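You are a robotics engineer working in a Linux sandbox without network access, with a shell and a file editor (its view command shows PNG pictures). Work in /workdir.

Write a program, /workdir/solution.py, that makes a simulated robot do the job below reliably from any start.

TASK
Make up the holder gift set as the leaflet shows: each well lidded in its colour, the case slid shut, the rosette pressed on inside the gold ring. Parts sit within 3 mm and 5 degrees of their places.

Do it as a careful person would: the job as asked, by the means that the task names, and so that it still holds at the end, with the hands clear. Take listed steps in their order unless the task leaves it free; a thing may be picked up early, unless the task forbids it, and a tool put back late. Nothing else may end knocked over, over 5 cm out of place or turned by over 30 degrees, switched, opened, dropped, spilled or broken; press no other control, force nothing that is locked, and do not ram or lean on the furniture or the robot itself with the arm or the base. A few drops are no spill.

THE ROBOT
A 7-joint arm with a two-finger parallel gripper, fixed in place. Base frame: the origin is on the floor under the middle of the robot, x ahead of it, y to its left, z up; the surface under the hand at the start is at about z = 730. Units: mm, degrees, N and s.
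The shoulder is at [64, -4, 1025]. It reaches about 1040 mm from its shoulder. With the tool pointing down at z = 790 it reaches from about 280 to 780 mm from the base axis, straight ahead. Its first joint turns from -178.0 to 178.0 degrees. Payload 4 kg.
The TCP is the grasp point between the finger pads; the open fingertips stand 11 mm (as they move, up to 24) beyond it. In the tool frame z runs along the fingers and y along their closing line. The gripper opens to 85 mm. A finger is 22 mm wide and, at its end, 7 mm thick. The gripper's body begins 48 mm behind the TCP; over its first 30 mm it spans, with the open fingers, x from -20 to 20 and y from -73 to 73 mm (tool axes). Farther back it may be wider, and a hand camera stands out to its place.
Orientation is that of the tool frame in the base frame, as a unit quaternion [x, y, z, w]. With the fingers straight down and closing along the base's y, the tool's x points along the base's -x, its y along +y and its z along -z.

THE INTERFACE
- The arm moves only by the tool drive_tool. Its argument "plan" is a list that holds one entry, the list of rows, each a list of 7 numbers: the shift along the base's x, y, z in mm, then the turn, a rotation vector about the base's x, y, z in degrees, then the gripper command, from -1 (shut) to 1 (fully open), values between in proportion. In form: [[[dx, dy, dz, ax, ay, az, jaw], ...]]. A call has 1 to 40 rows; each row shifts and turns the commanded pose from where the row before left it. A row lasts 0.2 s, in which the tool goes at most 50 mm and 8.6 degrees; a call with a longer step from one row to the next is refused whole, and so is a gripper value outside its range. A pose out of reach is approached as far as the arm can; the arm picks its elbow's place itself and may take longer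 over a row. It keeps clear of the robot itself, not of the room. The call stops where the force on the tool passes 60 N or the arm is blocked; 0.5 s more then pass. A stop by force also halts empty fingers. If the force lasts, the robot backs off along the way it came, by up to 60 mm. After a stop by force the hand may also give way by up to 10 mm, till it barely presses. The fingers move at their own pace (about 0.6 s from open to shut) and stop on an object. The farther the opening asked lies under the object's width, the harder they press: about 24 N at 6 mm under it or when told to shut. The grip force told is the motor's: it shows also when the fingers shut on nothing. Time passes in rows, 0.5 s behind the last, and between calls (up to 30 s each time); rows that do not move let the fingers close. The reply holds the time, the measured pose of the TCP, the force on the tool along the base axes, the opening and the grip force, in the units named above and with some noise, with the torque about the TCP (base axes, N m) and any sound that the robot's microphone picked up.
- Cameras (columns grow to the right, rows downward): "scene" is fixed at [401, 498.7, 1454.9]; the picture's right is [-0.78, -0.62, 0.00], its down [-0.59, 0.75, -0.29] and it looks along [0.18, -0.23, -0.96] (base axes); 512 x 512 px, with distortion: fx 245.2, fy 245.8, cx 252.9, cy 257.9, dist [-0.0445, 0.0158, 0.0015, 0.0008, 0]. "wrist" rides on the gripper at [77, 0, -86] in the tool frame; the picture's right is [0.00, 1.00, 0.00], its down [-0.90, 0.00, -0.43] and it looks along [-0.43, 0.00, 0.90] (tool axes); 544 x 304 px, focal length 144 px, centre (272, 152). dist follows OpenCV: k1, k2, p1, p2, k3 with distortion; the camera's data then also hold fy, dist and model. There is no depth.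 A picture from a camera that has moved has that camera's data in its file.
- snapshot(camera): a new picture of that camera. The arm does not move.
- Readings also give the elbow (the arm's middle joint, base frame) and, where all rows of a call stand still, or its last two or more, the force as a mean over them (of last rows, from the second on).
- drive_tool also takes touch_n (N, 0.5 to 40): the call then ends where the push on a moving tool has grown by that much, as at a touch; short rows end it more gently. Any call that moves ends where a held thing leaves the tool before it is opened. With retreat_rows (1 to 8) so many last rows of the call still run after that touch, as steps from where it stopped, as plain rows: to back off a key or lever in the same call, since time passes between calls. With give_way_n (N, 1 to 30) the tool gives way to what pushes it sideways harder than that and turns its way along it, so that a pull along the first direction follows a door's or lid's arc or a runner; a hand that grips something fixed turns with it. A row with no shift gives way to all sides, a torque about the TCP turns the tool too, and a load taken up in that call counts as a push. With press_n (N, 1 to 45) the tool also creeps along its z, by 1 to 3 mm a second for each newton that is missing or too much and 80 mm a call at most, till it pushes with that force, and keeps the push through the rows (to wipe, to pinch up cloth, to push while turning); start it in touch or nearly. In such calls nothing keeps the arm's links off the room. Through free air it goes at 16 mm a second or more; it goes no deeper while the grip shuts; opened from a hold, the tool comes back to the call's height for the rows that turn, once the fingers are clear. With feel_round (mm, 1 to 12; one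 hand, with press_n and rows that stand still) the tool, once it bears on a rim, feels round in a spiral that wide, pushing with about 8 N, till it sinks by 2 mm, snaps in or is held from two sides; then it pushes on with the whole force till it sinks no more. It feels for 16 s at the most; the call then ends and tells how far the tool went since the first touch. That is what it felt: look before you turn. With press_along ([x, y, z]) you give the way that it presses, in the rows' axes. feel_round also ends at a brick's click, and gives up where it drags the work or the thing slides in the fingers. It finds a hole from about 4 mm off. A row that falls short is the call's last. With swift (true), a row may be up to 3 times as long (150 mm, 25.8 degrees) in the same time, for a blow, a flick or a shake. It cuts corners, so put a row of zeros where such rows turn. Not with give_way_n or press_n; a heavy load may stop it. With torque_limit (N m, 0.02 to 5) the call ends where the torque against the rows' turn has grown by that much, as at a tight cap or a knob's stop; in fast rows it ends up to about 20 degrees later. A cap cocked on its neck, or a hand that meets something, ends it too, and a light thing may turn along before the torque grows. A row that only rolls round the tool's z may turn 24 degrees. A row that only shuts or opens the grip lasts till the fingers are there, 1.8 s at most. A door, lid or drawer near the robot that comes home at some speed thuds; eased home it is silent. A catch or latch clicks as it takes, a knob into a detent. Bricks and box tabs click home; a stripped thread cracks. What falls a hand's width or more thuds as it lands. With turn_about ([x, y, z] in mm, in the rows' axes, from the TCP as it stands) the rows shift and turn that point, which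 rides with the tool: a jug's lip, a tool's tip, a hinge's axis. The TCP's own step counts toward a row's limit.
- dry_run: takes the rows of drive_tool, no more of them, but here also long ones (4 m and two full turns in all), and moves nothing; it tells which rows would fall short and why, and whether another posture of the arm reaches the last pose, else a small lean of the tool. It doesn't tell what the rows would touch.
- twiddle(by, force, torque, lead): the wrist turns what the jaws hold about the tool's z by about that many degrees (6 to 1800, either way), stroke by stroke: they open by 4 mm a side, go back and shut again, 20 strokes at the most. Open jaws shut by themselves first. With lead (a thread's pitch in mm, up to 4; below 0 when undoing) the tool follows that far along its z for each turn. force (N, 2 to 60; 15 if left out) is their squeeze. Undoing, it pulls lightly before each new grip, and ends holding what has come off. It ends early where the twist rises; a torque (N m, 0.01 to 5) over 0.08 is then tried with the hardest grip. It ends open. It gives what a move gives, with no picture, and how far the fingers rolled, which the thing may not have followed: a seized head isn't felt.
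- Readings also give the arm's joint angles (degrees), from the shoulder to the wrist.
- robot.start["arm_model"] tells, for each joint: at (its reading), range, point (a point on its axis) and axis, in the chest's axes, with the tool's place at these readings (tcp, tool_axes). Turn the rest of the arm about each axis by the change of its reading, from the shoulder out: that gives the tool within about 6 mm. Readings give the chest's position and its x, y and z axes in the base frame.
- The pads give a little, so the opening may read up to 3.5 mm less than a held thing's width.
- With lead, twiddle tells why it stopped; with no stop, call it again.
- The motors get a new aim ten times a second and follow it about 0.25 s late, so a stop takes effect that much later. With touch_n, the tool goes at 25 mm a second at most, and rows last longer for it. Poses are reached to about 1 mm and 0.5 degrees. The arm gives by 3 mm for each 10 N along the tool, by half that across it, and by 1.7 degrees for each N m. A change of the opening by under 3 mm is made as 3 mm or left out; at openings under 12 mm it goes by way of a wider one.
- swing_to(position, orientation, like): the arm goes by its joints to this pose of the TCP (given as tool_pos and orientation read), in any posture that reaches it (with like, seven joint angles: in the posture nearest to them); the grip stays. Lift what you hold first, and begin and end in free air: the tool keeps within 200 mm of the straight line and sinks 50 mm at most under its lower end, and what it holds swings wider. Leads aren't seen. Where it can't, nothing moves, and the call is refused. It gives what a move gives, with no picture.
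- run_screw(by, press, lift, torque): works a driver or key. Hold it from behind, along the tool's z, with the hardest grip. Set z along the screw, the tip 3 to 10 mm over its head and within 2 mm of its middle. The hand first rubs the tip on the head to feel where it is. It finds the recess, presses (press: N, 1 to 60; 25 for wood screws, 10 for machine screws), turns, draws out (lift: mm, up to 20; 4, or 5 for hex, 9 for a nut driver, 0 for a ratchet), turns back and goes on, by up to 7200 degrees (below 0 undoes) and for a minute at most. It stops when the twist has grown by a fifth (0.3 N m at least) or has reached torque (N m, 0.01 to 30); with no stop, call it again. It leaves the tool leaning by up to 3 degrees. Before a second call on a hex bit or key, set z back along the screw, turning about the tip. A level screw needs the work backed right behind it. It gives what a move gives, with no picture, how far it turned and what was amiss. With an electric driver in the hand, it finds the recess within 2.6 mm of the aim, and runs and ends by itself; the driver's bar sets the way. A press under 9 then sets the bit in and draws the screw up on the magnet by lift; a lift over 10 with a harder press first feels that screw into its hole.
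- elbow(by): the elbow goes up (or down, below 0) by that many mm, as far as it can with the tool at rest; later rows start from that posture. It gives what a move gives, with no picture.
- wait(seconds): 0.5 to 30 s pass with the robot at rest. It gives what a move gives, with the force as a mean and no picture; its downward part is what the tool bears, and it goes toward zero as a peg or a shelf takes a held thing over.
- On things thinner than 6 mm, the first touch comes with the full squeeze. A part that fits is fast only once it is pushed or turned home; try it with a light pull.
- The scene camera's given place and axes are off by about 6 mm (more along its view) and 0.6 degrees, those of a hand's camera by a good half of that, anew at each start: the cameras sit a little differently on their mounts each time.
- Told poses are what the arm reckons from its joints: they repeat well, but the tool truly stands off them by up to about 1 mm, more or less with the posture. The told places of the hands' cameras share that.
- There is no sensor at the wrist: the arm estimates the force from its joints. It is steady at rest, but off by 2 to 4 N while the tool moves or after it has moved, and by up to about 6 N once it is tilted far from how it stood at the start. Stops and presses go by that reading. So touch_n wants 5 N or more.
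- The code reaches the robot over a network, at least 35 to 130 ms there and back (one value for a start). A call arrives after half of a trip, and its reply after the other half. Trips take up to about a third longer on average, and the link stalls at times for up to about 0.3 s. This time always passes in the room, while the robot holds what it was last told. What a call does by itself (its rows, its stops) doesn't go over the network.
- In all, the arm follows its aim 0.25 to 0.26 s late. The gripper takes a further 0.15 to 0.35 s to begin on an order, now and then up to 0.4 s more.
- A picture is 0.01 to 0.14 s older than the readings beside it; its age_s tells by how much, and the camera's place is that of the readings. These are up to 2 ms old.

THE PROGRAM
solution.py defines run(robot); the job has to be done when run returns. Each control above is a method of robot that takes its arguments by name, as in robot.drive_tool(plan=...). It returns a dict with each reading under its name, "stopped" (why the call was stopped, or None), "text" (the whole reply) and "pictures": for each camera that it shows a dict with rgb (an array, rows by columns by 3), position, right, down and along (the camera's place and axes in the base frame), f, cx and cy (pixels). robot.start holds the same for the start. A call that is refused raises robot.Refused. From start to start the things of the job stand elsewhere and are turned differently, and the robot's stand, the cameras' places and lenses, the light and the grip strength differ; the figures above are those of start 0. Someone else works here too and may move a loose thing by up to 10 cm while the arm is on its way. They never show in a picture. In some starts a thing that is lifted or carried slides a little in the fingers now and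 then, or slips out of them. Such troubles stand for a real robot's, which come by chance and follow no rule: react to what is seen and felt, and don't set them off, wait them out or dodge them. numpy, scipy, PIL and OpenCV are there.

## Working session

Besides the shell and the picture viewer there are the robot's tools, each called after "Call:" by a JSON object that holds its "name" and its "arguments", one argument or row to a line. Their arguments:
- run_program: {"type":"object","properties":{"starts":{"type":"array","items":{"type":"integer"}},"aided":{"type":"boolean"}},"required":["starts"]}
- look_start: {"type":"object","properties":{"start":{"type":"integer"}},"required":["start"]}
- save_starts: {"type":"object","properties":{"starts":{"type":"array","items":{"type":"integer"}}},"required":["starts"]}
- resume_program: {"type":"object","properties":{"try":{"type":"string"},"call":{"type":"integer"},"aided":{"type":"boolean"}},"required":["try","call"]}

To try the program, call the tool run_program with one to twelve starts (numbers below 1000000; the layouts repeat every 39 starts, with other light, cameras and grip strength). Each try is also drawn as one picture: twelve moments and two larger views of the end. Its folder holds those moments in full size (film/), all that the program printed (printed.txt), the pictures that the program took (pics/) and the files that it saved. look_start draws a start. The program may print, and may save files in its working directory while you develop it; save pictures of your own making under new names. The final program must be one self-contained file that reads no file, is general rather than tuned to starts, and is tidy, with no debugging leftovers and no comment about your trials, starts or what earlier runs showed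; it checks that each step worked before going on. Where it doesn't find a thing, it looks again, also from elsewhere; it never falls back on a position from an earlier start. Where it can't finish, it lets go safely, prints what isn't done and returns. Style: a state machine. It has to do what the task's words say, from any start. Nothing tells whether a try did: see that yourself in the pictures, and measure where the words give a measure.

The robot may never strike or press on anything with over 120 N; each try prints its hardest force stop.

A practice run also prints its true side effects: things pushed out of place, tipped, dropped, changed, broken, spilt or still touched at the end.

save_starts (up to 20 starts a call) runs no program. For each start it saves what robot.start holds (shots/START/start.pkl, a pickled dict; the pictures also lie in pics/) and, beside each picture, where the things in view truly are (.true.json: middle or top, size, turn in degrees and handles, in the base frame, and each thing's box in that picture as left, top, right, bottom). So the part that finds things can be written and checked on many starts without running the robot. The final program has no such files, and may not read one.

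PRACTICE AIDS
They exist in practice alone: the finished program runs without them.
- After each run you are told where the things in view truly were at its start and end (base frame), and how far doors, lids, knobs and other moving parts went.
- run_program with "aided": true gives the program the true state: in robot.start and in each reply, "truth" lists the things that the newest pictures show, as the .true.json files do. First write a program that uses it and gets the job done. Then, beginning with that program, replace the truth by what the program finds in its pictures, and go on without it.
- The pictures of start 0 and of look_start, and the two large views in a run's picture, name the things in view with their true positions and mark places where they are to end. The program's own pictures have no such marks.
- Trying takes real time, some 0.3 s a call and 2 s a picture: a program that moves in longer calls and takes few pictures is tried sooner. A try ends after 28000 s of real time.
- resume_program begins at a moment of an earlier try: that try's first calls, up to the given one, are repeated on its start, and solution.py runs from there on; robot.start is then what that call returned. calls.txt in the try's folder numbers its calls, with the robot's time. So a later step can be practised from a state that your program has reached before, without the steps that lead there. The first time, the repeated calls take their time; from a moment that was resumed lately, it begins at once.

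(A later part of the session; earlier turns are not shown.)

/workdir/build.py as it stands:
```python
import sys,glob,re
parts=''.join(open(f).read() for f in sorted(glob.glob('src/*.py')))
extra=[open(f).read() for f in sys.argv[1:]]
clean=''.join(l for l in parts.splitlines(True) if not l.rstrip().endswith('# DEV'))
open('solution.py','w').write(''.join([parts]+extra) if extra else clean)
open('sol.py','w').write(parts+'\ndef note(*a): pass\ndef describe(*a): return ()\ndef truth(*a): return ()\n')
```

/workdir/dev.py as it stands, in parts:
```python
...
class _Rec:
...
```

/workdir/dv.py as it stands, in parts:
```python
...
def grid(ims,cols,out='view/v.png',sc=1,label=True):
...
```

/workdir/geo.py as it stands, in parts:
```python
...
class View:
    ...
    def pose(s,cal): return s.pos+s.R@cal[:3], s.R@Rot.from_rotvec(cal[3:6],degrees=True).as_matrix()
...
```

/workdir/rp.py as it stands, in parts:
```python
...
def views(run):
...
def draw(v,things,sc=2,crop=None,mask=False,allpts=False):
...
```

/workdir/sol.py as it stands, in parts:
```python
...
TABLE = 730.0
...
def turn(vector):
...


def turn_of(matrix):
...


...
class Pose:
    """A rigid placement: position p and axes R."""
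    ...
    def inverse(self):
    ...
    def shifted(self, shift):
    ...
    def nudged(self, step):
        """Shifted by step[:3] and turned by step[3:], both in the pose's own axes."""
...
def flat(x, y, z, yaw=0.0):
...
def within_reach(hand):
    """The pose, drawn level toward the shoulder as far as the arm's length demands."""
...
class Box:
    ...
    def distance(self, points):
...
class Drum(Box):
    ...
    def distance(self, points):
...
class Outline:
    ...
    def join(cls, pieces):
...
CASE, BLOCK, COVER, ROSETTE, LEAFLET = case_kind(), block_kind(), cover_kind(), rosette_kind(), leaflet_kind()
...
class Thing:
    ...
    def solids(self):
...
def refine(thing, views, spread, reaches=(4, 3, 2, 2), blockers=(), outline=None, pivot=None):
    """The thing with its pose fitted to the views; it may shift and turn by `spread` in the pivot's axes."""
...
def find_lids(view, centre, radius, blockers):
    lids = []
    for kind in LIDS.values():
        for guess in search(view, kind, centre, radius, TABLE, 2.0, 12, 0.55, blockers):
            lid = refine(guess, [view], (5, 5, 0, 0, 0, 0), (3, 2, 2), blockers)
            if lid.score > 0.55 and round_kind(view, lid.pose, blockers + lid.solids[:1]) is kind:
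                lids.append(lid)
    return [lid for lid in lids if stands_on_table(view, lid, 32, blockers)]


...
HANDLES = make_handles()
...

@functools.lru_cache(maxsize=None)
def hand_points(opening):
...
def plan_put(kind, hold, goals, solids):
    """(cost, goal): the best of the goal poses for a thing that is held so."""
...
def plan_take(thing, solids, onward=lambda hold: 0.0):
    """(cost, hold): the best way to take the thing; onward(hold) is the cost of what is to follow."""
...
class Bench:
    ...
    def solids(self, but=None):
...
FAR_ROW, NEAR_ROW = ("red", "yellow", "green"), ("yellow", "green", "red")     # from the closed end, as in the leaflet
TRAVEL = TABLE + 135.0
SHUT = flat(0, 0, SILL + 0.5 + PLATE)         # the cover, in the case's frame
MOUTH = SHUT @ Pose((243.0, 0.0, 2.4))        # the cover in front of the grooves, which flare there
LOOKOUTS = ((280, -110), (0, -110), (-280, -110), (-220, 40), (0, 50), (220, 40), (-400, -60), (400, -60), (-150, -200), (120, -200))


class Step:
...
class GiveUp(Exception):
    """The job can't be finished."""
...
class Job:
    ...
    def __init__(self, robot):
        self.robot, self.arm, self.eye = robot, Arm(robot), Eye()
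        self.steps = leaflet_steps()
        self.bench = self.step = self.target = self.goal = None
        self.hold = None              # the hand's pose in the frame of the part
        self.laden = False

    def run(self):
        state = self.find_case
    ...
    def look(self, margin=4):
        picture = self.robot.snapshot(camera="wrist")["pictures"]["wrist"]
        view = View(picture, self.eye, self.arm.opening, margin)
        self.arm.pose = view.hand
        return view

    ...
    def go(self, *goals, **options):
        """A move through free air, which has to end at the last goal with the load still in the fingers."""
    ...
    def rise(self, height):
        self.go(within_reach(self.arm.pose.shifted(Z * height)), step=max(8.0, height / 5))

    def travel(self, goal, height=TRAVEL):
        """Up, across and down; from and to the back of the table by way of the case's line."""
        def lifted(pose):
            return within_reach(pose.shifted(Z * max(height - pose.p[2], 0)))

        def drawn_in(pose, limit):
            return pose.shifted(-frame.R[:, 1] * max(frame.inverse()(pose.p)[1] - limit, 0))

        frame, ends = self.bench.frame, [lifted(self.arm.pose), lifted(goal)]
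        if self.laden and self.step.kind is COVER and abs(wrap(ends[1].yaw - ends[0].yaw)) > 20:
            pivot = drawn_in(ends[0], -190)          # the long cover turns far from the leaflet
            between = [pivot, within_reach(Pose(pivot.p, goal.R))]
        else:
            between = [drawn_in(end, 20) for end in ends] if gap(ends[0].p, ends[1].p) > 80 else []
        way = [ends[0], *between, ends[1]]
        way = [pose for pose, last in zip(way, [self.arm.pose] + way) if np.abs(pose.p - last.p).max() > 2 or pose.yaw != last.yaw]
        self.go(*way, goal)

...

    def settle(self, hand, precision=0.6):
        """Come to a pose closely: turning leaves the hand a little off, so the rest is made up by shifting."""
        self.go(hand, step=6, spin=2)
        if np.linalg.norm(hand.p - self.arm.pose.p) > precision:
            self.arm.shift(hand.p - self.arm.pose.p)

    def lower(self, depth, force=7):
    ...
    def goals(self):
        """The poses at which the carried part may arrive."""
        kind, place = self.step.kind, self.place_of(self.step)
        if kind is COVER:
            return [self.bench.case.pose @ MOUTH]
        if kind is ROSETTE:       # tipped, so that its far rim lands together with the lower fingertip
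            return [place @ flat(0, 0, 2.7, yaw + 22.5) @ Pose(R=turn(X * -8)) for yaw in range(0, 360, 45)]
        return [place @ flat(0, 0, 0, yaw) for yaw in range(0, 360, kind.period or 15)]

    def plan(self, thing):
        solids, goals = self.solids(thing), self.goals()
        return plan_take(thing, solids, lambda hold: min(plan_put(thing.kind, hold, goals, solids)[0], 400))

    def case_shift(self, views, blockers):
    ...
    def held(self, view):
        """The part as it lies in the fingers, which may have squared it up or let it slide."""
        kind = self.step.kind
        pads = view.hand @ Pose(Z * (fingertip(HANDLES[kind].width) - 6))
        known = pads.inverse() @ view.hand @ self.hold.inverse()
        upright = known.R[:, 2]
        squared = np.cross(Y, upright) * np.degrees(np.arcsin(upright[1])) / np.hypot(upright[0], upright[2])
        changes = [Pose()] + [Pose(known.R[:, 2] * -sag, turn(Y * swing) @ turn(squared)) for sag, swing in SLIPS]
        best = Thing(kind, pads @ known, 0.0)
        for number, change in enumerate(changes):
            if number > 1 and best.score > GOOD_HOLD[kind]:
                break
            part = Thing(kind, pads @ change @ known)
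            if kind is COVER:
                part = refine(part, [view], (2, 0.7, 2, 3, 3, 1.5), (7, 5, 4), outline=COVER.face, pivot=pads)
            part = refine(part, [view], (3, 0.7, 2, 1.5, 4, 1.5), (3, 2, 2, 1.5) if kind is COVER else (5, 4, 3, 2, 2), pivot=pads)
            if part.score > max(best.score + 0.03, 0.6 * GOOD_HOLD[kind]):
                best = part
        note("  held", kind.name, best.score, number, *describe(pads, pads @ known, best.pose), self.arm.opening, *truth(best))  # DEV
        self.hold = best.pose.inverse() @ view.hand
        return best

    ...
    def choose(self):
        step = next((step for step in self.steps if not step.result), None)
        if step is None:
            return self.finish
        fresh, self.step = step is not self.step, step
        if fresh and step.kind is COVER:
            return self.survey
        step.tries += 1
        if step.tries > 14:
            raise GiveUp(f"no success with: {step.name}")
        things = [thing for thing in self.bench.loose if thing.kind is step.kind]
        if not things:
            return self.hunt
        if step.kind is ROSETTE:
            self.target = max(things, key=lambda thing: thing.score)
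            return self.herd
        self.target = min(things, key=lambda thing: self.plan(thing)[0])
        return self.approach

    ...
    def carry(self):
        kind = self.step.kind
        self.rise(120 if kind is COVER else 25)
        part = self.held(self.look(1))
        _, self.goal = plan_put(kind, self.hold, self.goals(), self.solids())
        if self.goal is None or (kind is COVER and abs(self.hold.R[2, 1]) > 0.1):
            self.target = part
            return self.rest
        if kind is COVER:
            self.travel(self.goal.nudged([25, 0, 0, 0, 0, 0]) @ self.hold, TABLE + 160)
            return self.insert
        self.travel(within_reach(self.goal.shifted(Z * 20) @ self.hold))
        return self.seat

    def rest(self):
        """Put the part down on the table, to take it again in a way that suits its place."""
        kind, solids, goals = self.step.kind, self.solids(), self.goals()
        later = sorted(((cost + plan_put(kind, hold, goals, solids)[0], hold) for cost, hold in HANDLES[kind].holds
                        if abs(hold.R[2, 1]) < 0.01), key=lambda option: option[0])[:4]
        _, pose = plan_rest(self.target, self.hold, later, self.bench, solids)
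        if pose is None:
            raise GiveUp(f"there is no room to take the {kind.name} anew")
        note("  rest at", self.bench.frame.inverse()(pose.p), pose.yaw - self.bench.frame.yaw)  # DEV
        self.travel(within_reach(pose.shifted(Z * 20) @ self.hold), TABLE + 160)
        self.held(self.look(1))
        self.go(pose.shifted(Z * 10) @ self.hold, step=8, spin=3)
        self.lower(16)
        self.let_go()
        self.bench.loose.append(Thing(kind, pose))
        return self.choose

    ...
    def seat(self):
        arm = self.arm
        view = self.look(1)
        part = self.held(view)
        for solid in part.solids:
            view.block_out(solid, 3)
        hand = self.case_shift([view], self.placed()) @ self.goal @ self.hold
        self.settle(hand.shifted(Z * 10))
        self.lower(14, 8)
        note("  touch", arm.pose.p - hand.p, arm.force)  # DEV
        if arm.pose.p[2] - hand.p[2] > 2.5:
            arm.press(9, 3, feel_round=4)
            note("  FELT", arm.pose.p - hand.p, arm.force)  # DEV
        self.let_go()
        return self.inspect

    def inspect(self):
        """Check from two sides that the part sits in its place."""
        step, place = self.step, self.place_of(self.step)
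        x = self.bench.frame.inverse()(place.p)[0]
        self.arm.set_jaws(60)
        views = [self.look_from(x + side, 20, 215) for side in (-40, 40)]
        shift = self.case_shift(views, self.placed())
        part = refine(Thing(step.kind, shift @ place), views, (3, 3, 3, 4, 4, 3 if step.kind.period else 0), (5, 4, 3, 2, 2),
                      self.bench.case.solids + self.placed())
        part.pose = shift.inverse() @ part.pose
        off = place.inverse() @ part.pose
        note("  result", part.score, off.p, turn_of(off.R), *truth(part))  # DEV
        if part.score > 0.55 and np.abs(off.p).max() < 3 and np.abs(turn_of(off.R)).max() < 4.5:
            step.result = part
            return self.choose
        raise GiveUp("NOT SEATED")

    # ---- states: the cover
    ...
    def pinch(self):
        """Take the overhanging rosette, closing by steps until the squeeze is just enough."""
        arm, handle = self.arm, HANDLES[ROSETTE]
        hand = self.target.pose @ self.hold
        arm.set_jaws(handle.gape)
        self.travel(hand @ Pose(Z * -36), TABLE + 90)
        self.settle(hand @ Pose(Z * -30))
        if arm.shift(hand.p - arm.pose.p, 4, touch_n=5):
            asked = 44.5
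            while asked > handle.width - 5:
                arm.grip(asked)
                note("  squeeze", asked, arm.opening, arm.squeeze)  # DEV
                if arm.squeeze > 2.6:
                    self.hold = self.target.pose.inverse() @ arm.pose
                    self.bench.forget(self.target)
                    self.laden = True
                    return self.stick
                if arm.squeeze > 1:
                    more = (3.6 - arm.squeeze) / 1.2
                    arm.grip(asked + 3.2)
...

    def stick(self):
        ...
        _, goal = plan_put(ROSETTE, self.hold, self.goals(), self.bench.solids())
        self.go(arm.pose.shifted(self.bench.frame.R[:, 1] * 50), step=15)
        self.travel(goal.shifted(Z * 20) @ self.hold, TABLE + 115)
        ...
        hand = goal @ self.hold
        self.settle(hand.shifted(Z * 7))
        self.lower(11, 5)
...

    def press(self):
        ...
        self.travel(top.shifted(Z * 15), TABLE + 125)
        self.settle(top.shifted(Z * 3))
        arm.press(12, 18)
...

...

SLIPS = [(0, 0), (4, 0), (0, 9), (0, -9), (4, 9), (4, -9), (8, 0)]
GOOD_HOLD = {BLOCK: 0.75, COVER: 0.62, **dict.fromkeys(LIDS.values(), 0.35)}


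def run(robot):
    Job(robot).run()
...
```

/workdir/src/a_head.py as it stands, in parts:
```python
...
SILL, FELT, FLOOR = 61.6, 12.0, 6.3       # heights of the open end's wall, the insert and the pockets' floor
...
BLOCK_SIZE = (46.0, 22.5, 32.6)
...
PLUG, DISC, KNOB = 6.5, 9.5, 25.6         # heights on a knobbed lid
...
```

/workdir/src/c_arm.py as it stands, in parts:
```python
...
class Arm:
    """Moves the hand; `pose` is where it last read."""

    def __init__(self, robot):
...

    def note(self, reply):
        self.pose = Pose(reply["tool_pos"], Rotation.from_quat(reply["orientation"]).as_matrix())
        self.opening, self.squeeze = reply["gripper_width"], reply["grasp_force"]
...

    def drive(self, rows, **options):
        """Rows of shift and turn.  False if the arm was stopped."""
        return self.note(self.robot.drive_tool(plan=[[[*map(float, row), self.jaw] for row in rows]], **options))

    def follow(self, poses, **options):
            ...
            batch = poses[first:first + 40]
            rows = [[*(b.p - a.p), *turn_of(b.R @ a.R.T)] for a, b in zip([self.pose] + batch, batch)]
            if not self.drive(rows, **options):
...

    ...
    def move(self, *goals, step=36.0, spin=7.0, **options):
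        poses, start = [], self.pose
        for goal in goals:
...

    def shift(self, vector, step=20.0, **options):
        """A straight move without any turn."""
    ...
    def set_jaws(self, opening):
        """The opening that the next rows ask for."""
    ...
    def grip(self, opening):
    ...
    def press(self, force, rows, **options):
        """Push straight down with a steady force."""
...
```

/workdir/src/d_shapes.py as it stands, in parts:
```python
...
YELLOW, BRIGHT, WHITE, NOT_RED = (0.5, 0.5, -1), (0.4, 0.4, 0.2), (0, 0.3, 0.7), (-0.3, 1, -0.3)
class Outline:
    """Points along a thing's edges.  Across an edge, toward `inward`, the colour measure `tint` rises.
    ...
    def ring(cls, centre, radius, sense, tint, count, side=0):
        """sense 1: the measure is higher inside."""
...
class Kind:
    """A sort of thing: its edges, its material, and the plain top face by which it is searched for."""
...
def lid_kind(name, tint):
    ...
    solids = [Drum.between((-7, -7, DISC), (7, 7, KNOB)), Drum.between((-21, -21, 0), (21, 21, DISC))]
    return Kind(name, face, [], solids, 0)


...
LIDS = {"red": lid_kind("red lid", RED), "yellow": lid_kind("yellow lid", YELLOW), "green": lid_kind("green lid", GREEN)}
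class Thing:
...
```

```bash
cd /workdir && ls runs | tail -8 && grep -v '== ' runs/038_start13/notes.txt | cut -c1-220 && cat rp.py t10.py
```

```text
032_start13
033_start0
034_start0
035_start0
036_start13
037_start13
038_start0
038_start13
[11] case [526.31, 356.69, 730.0] -45.08 0.71 [1.262, -6.508, 5.138, 0.058, -0.171, 0.016] ERR [0.4 1.4 0.5] yaw -0.1 tilt 0
[17] edge -276.00 [('green lid', 74.0, -130.0), ('red lid', 234.0, 89.0), ('cover', 284.0, -166.0), ('red lid', -70.0, -173.0), ('yellow lid', -352.0, -128.0), ('yellow lid', -164.0, -32.0), ('block', -154.0, -172.0), ('
[18] block in pocket 1 cost 55.68 tip 10.00 lean -10.00 roll -1.19
[19]   seen block 0.94 [-153.4 -171.9    0. ] ERR [-0.5  0.8  0.3] yaw -0.0 tilt 0
[21]   down [-0.4 -0.5  0.2] [-0.3 -2.4  0.2]
[22]   grip 47.20 26.10 [-0.3 -2.2  0.3]
[24]   held block 0.79 2 [-0.3  1.  -0.6] [ 0.2 -0.4  0.2] 47.20 ERR [-0.4  0.8  0.1] yaw -0.1 tilt 0
[26]   held block 0.87 2 [ 0.6  0.  -0.8] [-0.   0.5 -0.1] 47.20 ERR [0.4 1.6 0.4] yaw 0.2 tilt 0
[26]   case 0.73 [ 0.3 -1.1 -0.6] [0. 0. 0.]
[29]   touch [-0.2  0.2  1.7] [-0.4 -1.   2.1]
[35]   case 0.52 [0.1 0.3 0. ] [0.  0.  0.1]
[35]   result 0.98 [-0.3  0.9  0. ] [ 0.2  0.3 -0.4] ERR [-0.5  2.   0.6] yaw -0.5 tilt 0
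[36] block in pocket 2 cost 2.25 tip 0.00 lean 0.00 roll -13.47
[37]   seen block 1.00 [-240.5 -130.4    0. ] ERR [-0.6  0.7  0.3] yaw -0.3 tilt 0
[39]   down [0.6 0.3 0.4] [-0.3 -1.2  2.2]
[40]   grip 44.80 25.60 [-0.2 -1.4  2.2]
[42]   held block 0.89 2 [-0.2  0.1 -0.3] [0.2 0.1 0.1] 44.80 ERR [-0.4  0.1  0.1] yaw -0.5 tilt 0
[44]   held block 0.88 2 [ 0.4  0.  -0.7] [ 0.   0.1 -0.1] 44.80 ERR [-0.3  0.9  0.7] yaw -0.6 tilt 0
[44]   case 0.56 [-0.1 -0.4 -0.2] [0. 0. 0.]
[47]   touch [0.2 0.2 0.9] [-1.  -3.1  8. ]
[53]   case 0.53 [-0.2 -0.4 -0.2] [0. 0. 0.]
[53]   result 1.00 [0.1 0.5 0.5] [ 0.   0.1 -0. ] ERR [-0.1  1.5  1.1] yaw -0.1 tilt 0
[54] block in pocket 3 cost 15.60 tip 5.00 lean 0.00 roll 16.02
[55]   seen block 1.00 [-301.9  103.4    0. ] ERR [-0.8  1.2  0.3] yaw -0.1 tilt 0
[57]   down [-0.3 -0.3 -0.8] [1.  0.7 0.7]
[58]   grip 44.80 25.90 [0.2 0.  0.9]
[60]   held block 0.97 2 [-1.2 -0.4 -0. ] [ 0.1 -0.6 -0.1] 44.80 ERR [-0.2  1.6  0.5] yaw 0.0 tilt 0
[62]   held block 0.91 2 [ 0.4  0.  -0.6] [-0.   0.2  0.1] 44.80 ERR [-0.8  1.2  0.7] yaw -0.2 tilt 0
[62]   case 0.59 [-0.1 -0.3  0.4] [0. 0. 0.]
[64]   touch [ 0.9 -0.1  0.5] [-1.4 -3.   5.9]
[70]   case 0.47 [-0.2 -0.1 -0.1] [0. 0. 0.]
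[70]   result 1.00 [ 0.8 -0.1  0.4] [ 0.5  0.  -0.2] ERR [0.1 0.7 1. ] yaw -0.2 tilt 0
[71] red lid on the far well of block 1 cost 8.45 tip 0.00 lean 0.00 roll 0.47
[72]   seen red lid 1.00 [ -69.4 -172.9    0. ] ERR [-0.6  0.5 -0.2] yaw -0.0 tilt 0
[74]   down [ 0.5  0.  -0.3] [-0.9  0.   1. ]
[75]   grip 14.00 25.80 [-1.4 -0.2  1.1]
[77]   held red lid 0.47 2 [-1.2  0.   0.2] [ 0.1 -1.8  0. ] 14.00 ERR [-0.1  0.2 -0.8] yaw 0.0 tilt 1
[79]   held red lid 0.37 5 [-0.4  0.1  1.6] [ 0.2 -3.9 -0. ] 14.00 ERR [-0.1 -0.8 -2.7] yaw -0.0 tilt 2
[79]   case 0.48 [ 0.4 -0.2  0.6] [0.  0.  0.1]
[82]   touch [ 0.2 -0.2  1.4] [ 0.5 -1.3  2. ]
[88]   case 0.54 [-0.  0. -0.] [0. 0. 0.]
[88]   result 0.72 [0.1 3.2 0.6] [ 5.   0.7 -0. ] ERR [-0.2  2.9 -0.3] yaw 0.0 tilt 13
from sol import *
from dv import *
import re
np.set_printoptions(suppress=True,precision=2,linewidth=160)
def views(run):
    txt=open(f'runs/{run}/printed.txt').read()
    m=re.search(r'case \[(.*?)\] (\S+) \S+ \[(.*?)\]',txt)
    eye=Eye(); L=log(run); out=[]; op=85
    for n,k,o in L:
        if 'gripper_width' in o: op=o['gripper_width']
        if n=='snapshot':
            if eye.grey is None: eye.grey=View(o['pictures']['wrist'],eye,op).grey; eye.mount=np.array(m[3].split(),float)
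            v=View(o['pictures']['wrist'],eye,op); v.truth=o.get('truth'); v.rgb=o['pictures']['wrist']['rgb']; v.opening=op; out.append(v)
    return out,Thing(CASE,flat(*map(float,m[1].split()),float(m[2])))
def draw(v,things,sc=2,crop=None,mask=False,allpts=False):
    im=np.clip(v.image*130,0,255)
    if mask: im[v.clear==0]+=(0,0,50)
    im=cv2.resize(np.clip(im,0,255).astype(np.uint8),None,fx=sc,fy=sc,interpolation=cv2.INTER_CUBIC)
    for t in things:
        P=t.pose(t.kind.outline.point); ok=v.sees(P,t.solids)|allpts
        for q in v.project(P[ok]):
            if np.abs(q).max()<3000: cv2.circle(im,tuple(((q+.5)*sc-.5).round().astype(int)),0 if sc<3 else 1,(0,255,255),-1)
    if crop is not None:
        c=((v.project(crop[0]) if len(crop[0])==3 else np.array(crop[0]))*sc).astype(int); w,h=crop[1:]
        a=int(np.clip(c[0]-w//2,0,im.shape[1]-w));b=int(np.clip(c[1]-h//2,0,im.shape[0]-h)); im=im[b:b+h,a:a+w]
    return np.ascontiguousarray(im)
def ortho(v,pose,xr,yr,res,grid=5,gain=170):
    xs=np.arange(xr[0],xr[1],res); ys=np.arange(yr[1],yr[0],-res)
    P=pose(np.stack([*np.meshgrid(xs,ys),np.zeros((len(ys),len(xs)))],-1))
    im=(255*np.clip(v.sample(v.project(P))*gain/255,0,1)**.7).astype(np.uint8)
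    if grid:
        for x in np.arange(np.ceil(xr[0]/grid)*grid,xr[1],grid):
            for y in np.arange(np.ceil(yr[0]/grid)*grid,yr[1],grid):
                cv2.circle(im,(int(round((x-xr[0])/res)),int(round((yr[1]-y)/res))),1,(0,0,255) if (x%10 or y%10) else (0,255,255),-1)
    return im
from dv import *
from sol import *
import sys
np.set_printoptions(suppress=True,precision=2,linewidth=200)
L=log(sys.argv[1]); a,b=int(sys.argv[2]),int(sys.argv[3])
cmd=None; T=turn(Z*45)
for i,(n,k,o) in enumerate(L):
    if n=='snapshot':
        p=o['pictures']['wrist']; axes=np.array([p["right"], p["down"], p["along"]], float).T
        h=Pose(p['position'],Rotation.from_matrix(axes).as_matrix())@CAMERA.inverse()
        if a<=i<=b: print(i,'   snap-cmd',T@(h.p-cmd.p),T@turn_of(h.R@cmd.R.T))
        continue
    m=Pose(o['tool_pos'],Rotation.from_quat(o['orientation']).as_matrix())
    if n!='drive_tool': cmd=m; continue
    rows=np.array(k['plan'][0]); 
    for r in rows: cmd=Pose(cmd.p+r[:3],turn(r[3:6])@cmd.R)
    if a<=i<=b: print(i,'n',len(rows),'sum',(T@rows[:,:3].sum(0)).round(1),'rot',round(np.linalg.norm(rows[:,3:6].sum(0)),1),'meas-cmd',T@(m.p-cmd.p),T@turn_of(m.R@cmd.R.T),'STOP' if o['stopped'] else '')
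    if o['stopped']: cmd=m
```

```bash
cd /workdir && python3 - <<'E'
import re
s=open('rp.py').read()
s=s.replace('''    txt=open(f'runs/{run}/printed.txt').read()''','''    txt=open(f'runs/{run}/notes.txt').read()''')
s=s.replace("eye.mount=np.array(m[3].split(),float)","eye.mount=np.array(m[3].split(','),float)")
s=s.replace("v.opening=op; out.append(v)","v.opening=op; out[i]=v").replace("out=[]; op=85","out={}; op=85").replace("for n,k,o in L:","for i,(n,k,o) in enumerate(L):")
s=s.replace("map(float,m[1].split())","map(float,m[1].split(','))")
open('rp.py','w').write(s)
E
python3 - <<'E'
from rp import *
V,case=views('038_start13')
ims=[draw(V[i],[],5,crop=((272,190),600,500)) for i in (77,79)]
ims+= [draw(V[i],[],5,crop=(case.pose((-70,21,35)),600,500)) for i in (86,88)]
grid(ims,2)
E
```

```text
(no output)
```

View /workdir/view/v.png

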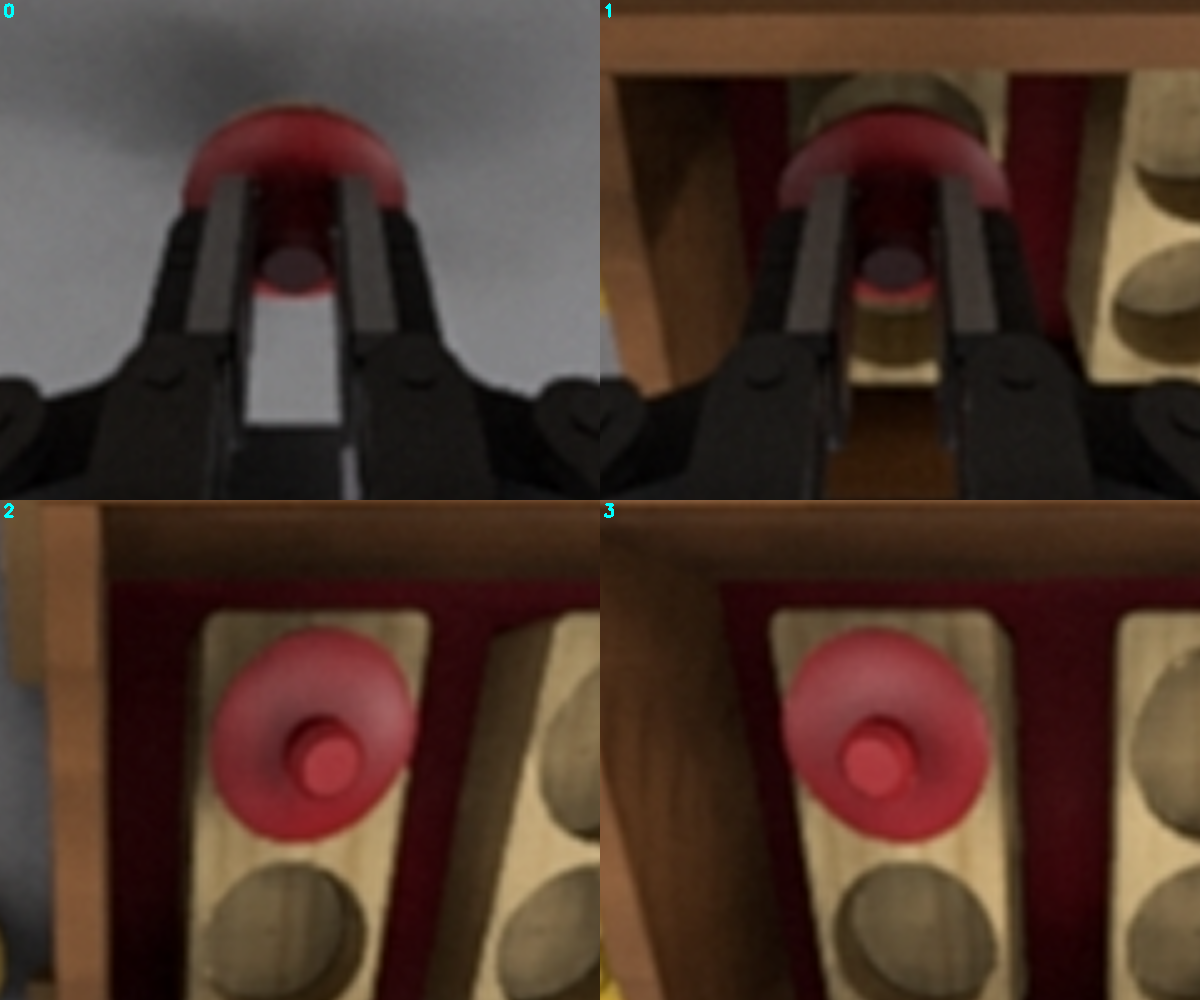

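```bash
cd /workdir && python3 - <<'E'
s=open('src/c_arm.py').read()
s=s.replace('''    """Moves the hand; `pose` is where it last read."""
''','''    """Moves the hand.  `pose` is where it last read; `aim` is the commanded pose, from which rows count."""
''')
s=s.replace('''    def note(self, reply):
        self.pose = Pose(''','''    def note(self, reply):
        self.aim = self.pose = Pose(''')
s=s.replace('''        return self.note(self.robot.drive_tool(plan=[[[*map(float, row), self.jaw] for row in rows]], **options))
''','''        aim = self.aim
        for row in rows:
            aim = Pose(aim.p + row[:3], turn(row[3:]) @ aim.R)
        done = self.note(self.robot.drive_tool(plan=[[[*map(float, row), self.jaw] for row in rows]], **options))
        miss = aim.inverse() @ self.pose
        if done and "press_n" not in options and np.linalg.norm(miss.p) < 2.5:
            self.aim = aim.nudged(0.3 * np.r_[miss.p, turn_of(miss.R)])
        return done
''')
s=s.replace("zip([self.pose] + batch, batch)","zip([self.aim] + batch, batch)")
s=s.replace("poses, start = [], self.pose","poses, start = [], self.aim")
open('src/c_arm.py','w').write(s)
E
cat > exp8.py <<'E'

def run(robot):
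    global REC
    REC=_Rec(robot); r=REC
    try:
        arm=Arm(r); arm.set_jaws(0); T=turn(Z*-45)
        def tr():
            o=r.snapshot(camera='wrist'); t=min([t for t in o['truth'] if 'knobbed' in t['name']],key=lambda t:np.linalg.norm(arm.pose.p-t['centre']))
            b=min([t for t in o['truth'] if 'block' in t['name']],key=lambda t:np.linalg.norm(arm.pose.p-t['centre']))
            well=np.array(b['centre'])+T@(0,21.5,16.3-6.5+12.8)
            return np.array(t['centre'])-well,t['tilt']
        d,tilt=tr(); note('start',T.T@d,tilt)
        for off in [(0,0),(0,1.5),(0,-2.5),(0,3.5),(1.5,0),(-2.5,0),(3.5,0),(2.5,2.5)]:
            d,tilt=tr(); seat=arm.pose.shifted(-d)
            arm.move(seat.shifted(T@(*off,10)),step=6); arm.grip(0)
            d,tilt=tr(); note('off',off,T.T@d,tilt)
            arm.shift(Z*-14,1.0,touch_n=6); d,tilt=tr(); note('  touch',T.T@(arm.pose.p-seat.p),arm.force,T.T@d,tilt)
            t0=r.log[-1][2]['t']
            arm.press(9,3,feel_round=4); o=r.log[-1][2]; d,tilt=tr(); note('  felt',T.T@(arm.pose.p-seat.p),arm.force,T.T@d,tilt,o['t']-t0,o['stopped'], o['text'][:200].replace('\n',' '))
            arm.shift(Z*20,5)
    finally:
        _pk.dump(REC.log,open('log.pkl','wb')); open('notes.txt','w').write('\n'.join(_notes)+'\n')
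E
python3 build.py dev.py exp8.py; sed -n 75,82p runs/038_start13/calls.txt | cut -c1-150
```

```text
75 131.2 s drive_tool
76 133.0 s drive_tool
77 133.0 s snapshot
78 136.6 s drive_tool
79 136.7 s snapshot
80 137.7 s drive_tool
81 138.4 s drive_tool
82 142.1 s drive_tool
```

Call:
{"name": "resume_program", "arguments": {
  "try": "038_start13",
  "call": 79,
  "aided": true
}}

```text
start 13: the program crashed; ended at 143 s after 7 calls; force stops 0; side effects: set lid is still touched; picture: runs/039_start13/film.png
truly, at the start (base frame, mm): waxed holder block middle [264.0, 434.0, 746.0], turned 52.0 degrees; waxed holder block middle [296.0, 343.0, 746.0], turned 52.0 degrees; waxed holder block middle [386.0, 642.0, 746.0], turned 79.0 degrees; knobbed lid middle [355.0, 283.0, 743.0], turned -148.0 degrees; knobbed lid middle [388.0, 449.0, 743.0], turned 42.0 degrees; knobbed lid middle [485.0, 211.0, 743.0], turned -70.0 degrees; knobbed lid middle [186.0, 514.0, 743.0], turned 50.0 degrees; knobbed lid middle [469.0, 571.0, 743.0], turned 27.0 degrees; knobbed lid middle [753.0, 253.0, 743.0], turned -7.0 degrees; sliding fretwork lid middle [612.0, 33.0, 752.0], turned -45.0 degrees; stick-on rosette middle [335.0, 498.0, 740.0], turned -45.0 degrees; wooden collar middle [100.0, 554.0, 754.0], turned -49.0 degrees; presentation case middle [525.0, 356.0, 766.0], turned -45.0 degrees; narrow ribbon reel middle [59.0, 595.0, 763.0], turned 130.0 degrees
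truly, at the end (base frame, mm): waxed holder block middle [525.0, 356.0, 752.0], turned 45.0 degrees; waxed holder block middle [475.0, 406.0, 752.0], turned 45.0 degrees; waxed holder block middle [576.0, 307.0, 752.0], turned 45.0 degrees; knobbed lid middle [491.0, 420.0, 775.0], turned -148.0 degrees; knobbed lid middle [388.0, 449.0, 743.0], turned 42.0 degrees; knobbed lid middle [186.0, 514.0, 743.0], turned 50.0 degrees; knobbed lid middle [469.0, 571.0, 743.0], turned 27.0 degrees; knobbed lid middle [753.0, 253.0, 743.0], turned -7.0 degrees; sliding fretwork lid middle [612.0, 33.0, 752.0], turned -45.0 degrees; stick-on rosette middle [335.0, 498.0, 740.0], turned -45.0 degrees; presentation case middle [525.0, 356.0, 766.0], turned -45.0 degrees; leaflet middle [739.0, 529.0, 863.0], turned -48.0 degrees; wooden collar middle [100.0, 554.0, 754.0], turned -49.0 degrees
Traceback (most recent call last):
  File "solution.py", line 1619, in run
    t0=r.log[-1][2]['t']
       ~~~~~~~~~~~~^^^^^
KeyError: 't'
```

```bash
cd /workdir && sed -i "s/t0=r.log\[-1\]\[2\]\['t'\]/t0=r.log[-2][2]['t']/" exp8.py && python3 build.py dev.py exp8.py; cat runs/039_start13/notes.txt
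```

```text
[1] start [-0.   2.5 22.4] 2
[5] off (0, 0) [ 0.7 -1.   9.4] 2
[7]   touch [0.1 0.3 0.8] [1.1 0.2 3. ] [ 1.4 -0.3  0.4] 0
```

Call:
{"name": "resume_program", "arguments": {
  "try": "038_start13",
  "call": 79,
  "aided": true
}}

```text
start 13: the program ran to its end; ended at 305 s after 73 calls; force stops 0; side effects: set lid is still touched; picture: runs/040_start13/film.png
truly, at the start (base frame, mm): waxed holder block middle [264.0, 434.0, 746.0], turned 52.0 degrees; waxed holder block middle [296.0, 343.0, 746.0], turned 52.0 degrees; waxed holder block middle [386.0, 642.0, 746.0], turned 79.0 degrees; knobbed lid middle [355.0, 283.0, 743.0], turned -148.0 degrees; knobbed lid middle [388.0, 449.0, 743.0], turned 42.0 degrees; knobbed lid middle [485.0, 211.0, 743.0], turned -70.0 degrees; knobbed lid middle [186.0, 514.0, 743.0], turned 50.0 degrees; knobbed lid middle [469.0, 571.0, 743.0], turned 27.0 degrees; knobbed lid middle [753.0, 253.0, 743.0], turned -7.0 degrees; sliding fretwork lid middle [612.0, 33.0, 752.0], turned -45.0 degrees; stick-on rosette middle [335.0, 498.0, 740.0], turned -45.0 degrees; wooden collar middle [100.0, 554.0, 754.0], turned -49.0 degrees; presentation case middle [525.0, 356.0, 766.0], turned -45.0 degrees; narrow ribbon reel middle [59.0, 595.0, 763.0], turned 130.0 degrees
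truly, at the end (base frame, mm): waxed holder block middle [525.0, 357.0, 752.0], turned 45.0 degrees; waxed holder block middle [477.0, 406.0, 752.0], turned 45.0 degrees; waxed holder block middle [576.0, 308.0, 752.0], turned 45.0 degrees; knobbed lid middle [494.0, 423.0, 789.0], turned -147.0 degrees; knobbed lid middle [388.0, 449.0, 743.0], turned 42.0 degrees; knobbed lid middle [485.0, 211.0, 743.0], turned -70.0 degrees; knobbed lid middle [186.0, 514.0, 743.0], turned 50.0 degrees; knobbed lid middle [469.0, 571.0, 743.0], turned 27.0 degrees; knobbed lid middle [753.0, 253.0, 743.0], turned -7.0 degrees; sliding fretwork lid middle [612.0, 33.0, 752.0], turned -45.0 degrees; stick-on rosette middle [335.0, 498.0, 740.0], turned -45.0 degrees; presentation case middle [526.0, 357.0, 766.0], turned -45.0 degrees; leaflet middle [739.0, 529.0, 863.0], turned -48.0 degrees; wooden collar middle [100.0, 554.0, 754.0], turned -49.0 degrees
```

```bash
cd /workdir && cat runs/040_start13/notes.txt | cut -c1-330
```

```text
[1] start [-0.   2.5 22.4] 2
[5] off (0, 0) [ 0.  -0.3  8.4] 2
[7]   touch [0.4 0.1 0.6] [ 0.8 -0.4  3.9] [ 0.  -0.3  0.4] 0
[9]   felt [2.9 2.2 0.6] [-6.3  6.2  6. ] [-0.7 -1.  -0.6] 1 17.20 None t: 160.3 tool_pos: [494.5, 419.9, 798.2] orientation: [0.923, 0.383, 0.012, -0.015] wrist_force: [-6.3, 6.2, 6.0] mean force: [-0.02, -1.54, 9.05] moment: [0.24, 0.04, -0.13] gripper_width: 14.0 grasp
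[14] off (0, 1.5) [-0.   1.1  9.4] 1
[16]   touch [-0.5  1.8  0.1] [-1.8 -1.7  1.3] [-0.7  0.4  0.4] 0
[18]   felt [-3.2  2.  -0.4] [-5.9 -4.5 10.1] [ 0.7  0.4 -0.6] 1 17.20 None t: 184.7 tool_pos: [492.7, 422.9, 797.6] orientation: [0.925, 0.38, 0.01, -0.004] wrist_force: [-5.9, -4.5, 10.1] mean force: [-0.27, -0.74, 8.73] moment: [-0.06, -0.14, 0.05] gripper_width: 14.0 gras
[23] off (0, -2.5) [ 0.7 -2.4 10.4] 1
[25]   touch [ 0.1 -2.5  0.9] [ 0.2 -0.9  0.7] [ 1.4 -0.3  0.4] 1
[27]   felt [-3.5 -0.9  0.4] [-2.  -1.7  8.9] [-0.7  0.4  0.4] 2 17.20 None t: 209.3 tool_pos: [490.9, 423.1, 797.6] orientation: [0.924, 0.381, 0.013, -0.01] wrist_force: [-2.0, -1.7, 8.9] mean force: [0.48, -1.4, 8.0] moment: [0.1, -0.03, -0.11] gripper_width: 14.0 grasp_fo
[32] off (0, 3.5) [-0.   4.  10.4] 1
[34]   touch [0.3 4.1 6.9] [-0.2 -1.3  1.4] [-0.   4.   6.4] 1
[35]    STOP stopped in row 3: it sank and bears again, or is held from two sides; the commanded pose is now the measured o
[36]   felt [-1.6  0.5  0.1] [-0.1 -3.3  2.1] [-1.4 -0.3  0.4] 0 5.00 stopped in row 3: it sank and bears again, or is held from two sides; the commanded pose is now the measured one t: 220.2 tool_pos: [490.2, 423.3, 797.7] orientation: [0.925, 0.381, 0.005, -0.003] wrist_force: [-0.1, -3.3, 2.1] mean force: [-0.19, -1.76, 7.68]
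[41] off (1.5, 0) [1.4 1.1 9.4] 0
[43]   touch [1.4 0.3 0. ] [-0.2 -3.1  6.7] [0.7 0.4 0.4] 0
[45]   felt [ 0.4  1.4 -0.2] [-1.9 -3.   9.3] [ 0.7  0.4 -0.6] 1 16.90 None t: 244.3 tool_pos: [493.0, 423.6, 797.4] orientation: [0.923, 0.385, 0.008, -0.003] wrist_force: [-1.9, -3.0, 9.3] mean force: [0.36, -1.99, 7.95] moment: [0.07, 0.33, -0.11] gripper_width: 14.0 grasp
[50] off (-2.5, 0) [-2.8 -0.3 10.4] 1
[52]   touch [-2.7  0.1  0.2] [ 1.3 -1.   2.9] [-1.4 -0.3  0.4] 1
[54]   felt [-2.7 -3.3  0. ] [ 2.5 -3.8  8.8] [-1.4 -0.3 -0.6] 2 17.20 None t: 268.8 tool_pos: [488.8, 422.5, 797.7] orientation: [0.924, 0.383, 0.012, -0.007] wrist_force: [2.5, -3.8, 8.8] mean force: [0.47, -2.36, 8.88] moment: [0.48, 0.14, -0.01] gripper_width: 14.0 grasp_
[59] off (3.5, 0) [ 2.8  1.1 10.4] 1
[61]   touch [2.8 0.9 7.3] [ 0.1 -1.3  4.1] [2.8 1.1 7.4] 1
[62]    STOP stopped in row 3: it sank and bears again, or is held from two sides; the commanded pose is now the measured o
[63]   felt [-2.1  1.1  0.2] [ 0.1 -2.9  1.5] [-1.4 -0.3  0.4] 0 5.70 stopped in row 3: it sank and bears again, or is held from two sides; the commanded pose is now the measured one t: 280.4 tool_pos: [489.6, 422.9, 797.7] orientation: [0.924, 0.383, 0.003, -0.001] wrist_force: [0.1, -2.9, 1.5] mean force: [-0.39, -2.17, 9.37] 
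[68] off (2.5, 2.5) [ 2.8  2.5 10.4] 0
[70]   touch [2.1 2.3 6.2] [ 1.6 -1.7  2.7] [2.1 1.8 6.4] 0
[72]   felt [ 0.7  3.4 -0.2] [-5.2 -3.9 11.8] [-0.   1.1 -0.6] 0 17.20 None t: 303.8 tool_pos: [493.3, 423.3, 797.5] orientation: [0.927, 0.375, -0.002, 0.003] wrist_force: [-5.2, -3.9, 11.8] mean force: [-0.13, -1.8, 8.71] moment: [0.08, 0.27, -0.13] gripper_width: 14.0 gras
```

```bash
cd /workdir && python3 - <<'E'
s=open('src/d_shapes.py').read()
s=s.replace('''    return Kind(name, face, [], solids, 0)''','''    return Kind(name, face, [Outline.ring((0, 0, KNOB), 5.3, 1, BRIGHT, 24)], solids, 0)''')
open('src/d_shapes.py','w').write(s)
E
python3 build.py dev.py; python3 - <<'E'
from rp import *
V,case=views('038_start13')
place=case.pose@flat(-70.1,21.5+.9,FLOOR+BLOCK_SIZE[2]-PLUG)
vs=[V[86],V[88]]
ims=[]
for sp,re_ in (((3,3,3,4,4,0),(5,4,3,2,2)),((3,3,3,10,10,0),(5,4,3,2,2,2))):
    t=refine(Thing(LIDS['red'],place),vs,sp,re_,case.solids)
    off=place.inverse()@t.pose; print(t.score,off.p,turn_of(off.R))
    ims+=[draw(v,[t],5,crop=(case.pose((-70,21,35)),400,400)) for v in vs]
grid(ims,4)
E
```

```text
0.9253731343283582 [-0.8   2.64  1.48] [13.75  1.43 -0.  ]
0.9253731343283582 [-0.8   2.71  1.56] [14.19  1.48  0.  ]
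```

View /workdir/view/v.png

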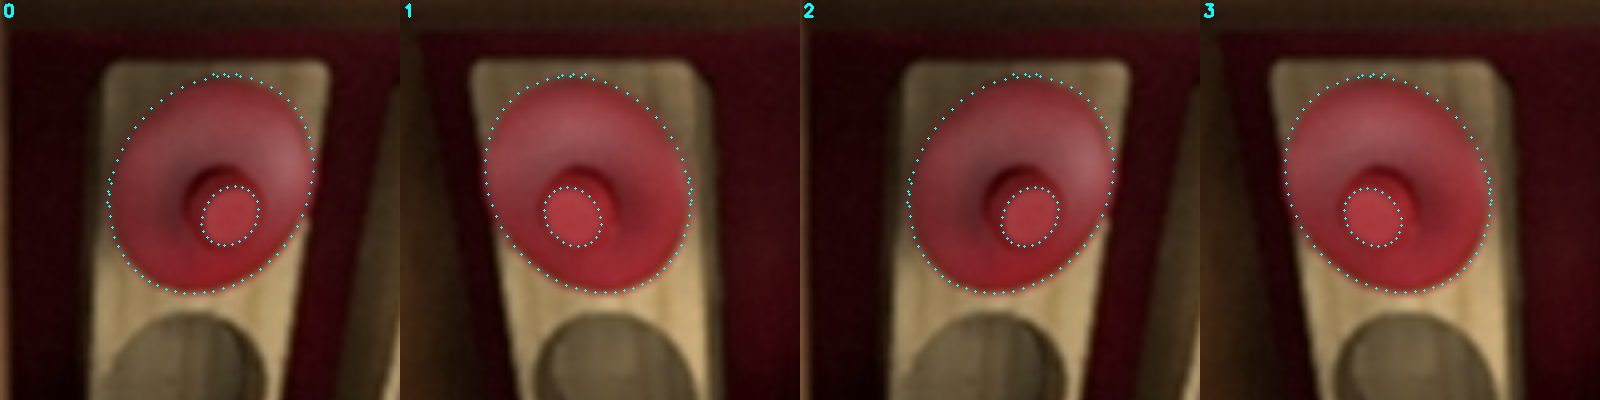

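```bash
cd /workdir && python3 - <<'E'
def sub(path, pairs):
    s=open(path).read()
    for a,b in pairs:
        assert s.count(a)==1,(path,a,s.count(a))
        s=s.replace(a,b)
    open(path,'w').write(s)
open('ed.py','w').write('''def sub(path, *pairs):
    path='src/'+path+'.py'; s=open(path).read()
    for a,b in pairs:
        assert s.count(a)==1,(path,a,s.count(a))
        s=s.replace(a,b)
    open(path,'w').write(s)
''')
sub('src/f_find.py',[("(5, 5, 0, 0, 0, 0), (3, 2, 2), blockers)","(5, 5, 0, 0, 0, 0), (3, 2, 2), blockers, kind.face)")])
sub('src/g_plan.py',[('''@functools.lru_cache''','''def leans(hold):
    """Whether the pads stand askew to the faces that they press."""
    return abs(hold.R[2, 1]) > 0.1


@functools.lru_cache''')])
sub('src/h_job.py',[
('''        self.arm.pose = view.hand
''',''),
('''    def settle(self, hand, precision=0.6):
        """Come to a pose closely: turning leaves the hand a little off, so the rest is made up by shifting."""
        self.go(hand, step=6, spin=2)
        if np.linalg.norm(hand.p - self.arm.pose.p) > precision:
            self.arm.shift(hand.p - self.arm.pose.p)
''','''    def ease(self, hand):
        self.go(hand, step=6, spin=2)
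'''),
("within_reach(self.arm.pose.shifted(Z * height))","within_reach(self.arm.aim.shifted(Z * height))"),
("[lifted(self.arm.pose), lifted(goal)]","[lifted(self.arm.aim), lifted(goal)]"),
("zip(way, [self.arm.pose] + way)","zip(way, [self.arm.aim] + way)"),
('''        return [place @ flat(0, 0, 0, yaw) for yaw in range(0, 360, kind.period or 15)]
''','''        if self.step is self.steps[0]:       # tipped, so that the fingers clear the end wall
            place = place @ Pose(Z * 1.6, turn(X * 4))
        return [place @ flat(0, 0, 0, yaw) for yaw in range(0, 360, kind.period or 15)]
'''),
('''        return plan_take(thing, solids, lambda hold: min(plan_put(thing.kind, hold, goals, solids)[0], 400))
''','''
        def onward(hold):
            return DETOUR if leans(hold) and thing.kind is not ROSETTE else min(plan_put(thing.kind, hold, goals, solids)[0], DETOUR)

        return plan_take(thing, solids, onward)
'''),
('''        upright = known.R[:, 2]
''','''        upright = known.R[:, 2]
'''),
('''            part = refine(part, [view], (3, 0.7, 2, 1.5, 4, 1.5), (3, 2, 2, 1.5) if kind is COVER else (5, 4, 3, 2, 2), pivot=pads)
''','''                part = refine(part, [view], (3, 0.7, 2, 1.5, 4, 1.5), (3, 2, 2, 1.5), pivot=pads)
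            elif kind is BLOCK:
                part = refine(part, [view], (3, 0.7, 2, 1.5, 4, 1.5), (5, 4, 3, 2, 2), pivot=pads)
            else:
                part = refine(part, [view], (1, 0.7, 0, 0, 0, 0), (5, 4, 3, 2, 2), outline=kind.face, pivot=pads)
'''),
("            if number > 1 and best.score > GOOD_HOLD[kind]:","            if number > 1 and (best.score > GOOD_HOLD[kind] or not kind.period):"),
("if self.goal is None or (kind is COVER and abs(self.hold.R[2, 1]) > 0.1):","if self.goal is None or leans(self.hold) or self.mending:"),
("if abs(hold.R[2, 1]) < 0.01), key","if not leans(hold)), key"),
('''        self.bench.loose.append(Thing(kind, pose))
''','''        self.mending = False
        self.bench.loose.append(Thing(kind, pose))
'''),
("        self.laden = False\n\n    def run","        self.laden = self.mending = False\n\n    def run"),
("        self.settle(hand.shifted(Z * 10))","        self.ease(hand.shifted(Z * 10))"),
("> 2.5:\n            arm.press(9, 3, feel_round=4)","> 3:\n            arm.press(9, 3, feel_round=4)"),
("        self.settle(hand @ Pose(Z * -30))\n        if arm.shift(hand.p - arm.pose.p, 4, touch_n=5):","        self.ease(hand @ Pose(Z * -30))\n        if arm.move(hand, step=4, touch_n=5):"),
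("self.settle(hand.shifted(Z * 7))","self.ease(hand.shifted(Z * 7))"),
("self.settle(top.shifted(Z * 3))","self.ease(top.shifted(Z * 3))"),
("self.go(arm.pose.shifted(self.bench.frame.R[:, 1] * 50), step=15)","self.go(arm.aim.shifted(self.bench.frame.R[:, 1] * 50), step=15)"),
('''        raise GiveUp("NOT SEATED")
''','''        if part.score > 0.55:
            self.target = part
            return self.mend
        raise GiveUp("NOT SEATED")

    def mend(self):
        """Take a part that sits awry out again."""
        self.step.tries += 1
        _, self.hold = plan_take(self.target, self.solids())
        if self.hold is None or self.step.tries > MAX_TRIES:
            raise GiveUp(f"the {self.step.kind.name} sits awry, and can't be taken out")
        self.mending = True
        self.arm.set_jaws(HANDLES[self.step.kind].release)
        self.travel(within_reach(self.target.pose @ self.hold @ Pose(Z * -70)))
        return self.grasp
'''),
("if step.tries > 14:","if step.tries > MAX_TRIES:"),
("\n\nSLIPS = [(0, 0), (4, 0), (0, 9), (0, -9), (4, 9), (4, -9), (8, 0)]\nGOOD_HOLD = {BLOCK: 0.75, COVER: 0.62, **dict.fromkeys(LIDS.values(), 0.35)}\n",""),
("TRAVEL = TABLE + 135.0\n",'''TRAVEL = TABLE + 135.0
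MAX_TRIES = 14                                # for one step
DETOUR = 400.0                                # the cost of putting a part down to take it anew
SLIPS = ((0, 0), (4, 0), (0, 9), (0, -9), (4, 9), (4, -9), (8, 0))       # how a part may sag and swing in the fingers
GOOD_HOLD = {BLOCK: 0.75, COVER: 0.62, **dict.fromkeys(LIDS.values(), 0.35)}
'''),
])
E
python3 build.py dev.py; python3 - <<'E'
from sol import *
np.set_printoptions(suppress=True,precision=2)
pl=flat(-70.1,0,FLOOR,90)@Pose(Z*1.6,turn(X*4)); print(pl.R[:,2], pl((0,22.5,0)), pl((0,-22.5,0)))
case=Thing(CASE,Pose())
h=HANDLES[BLOCK].holds[0][1]
for op in (45,50,52,62):
  print(op,min(s.distance((pl@h)(hand_points(op))).min() for s in case.solids))
E
```

```text
[ 0.07 -0.    1.  ] [-92.55   0.     9.47] [-47.65  -0.     6.33]
45 7.157275254705127
50 4.943462314798902
52 4.055199623637851
62 3.4310540341669196
```

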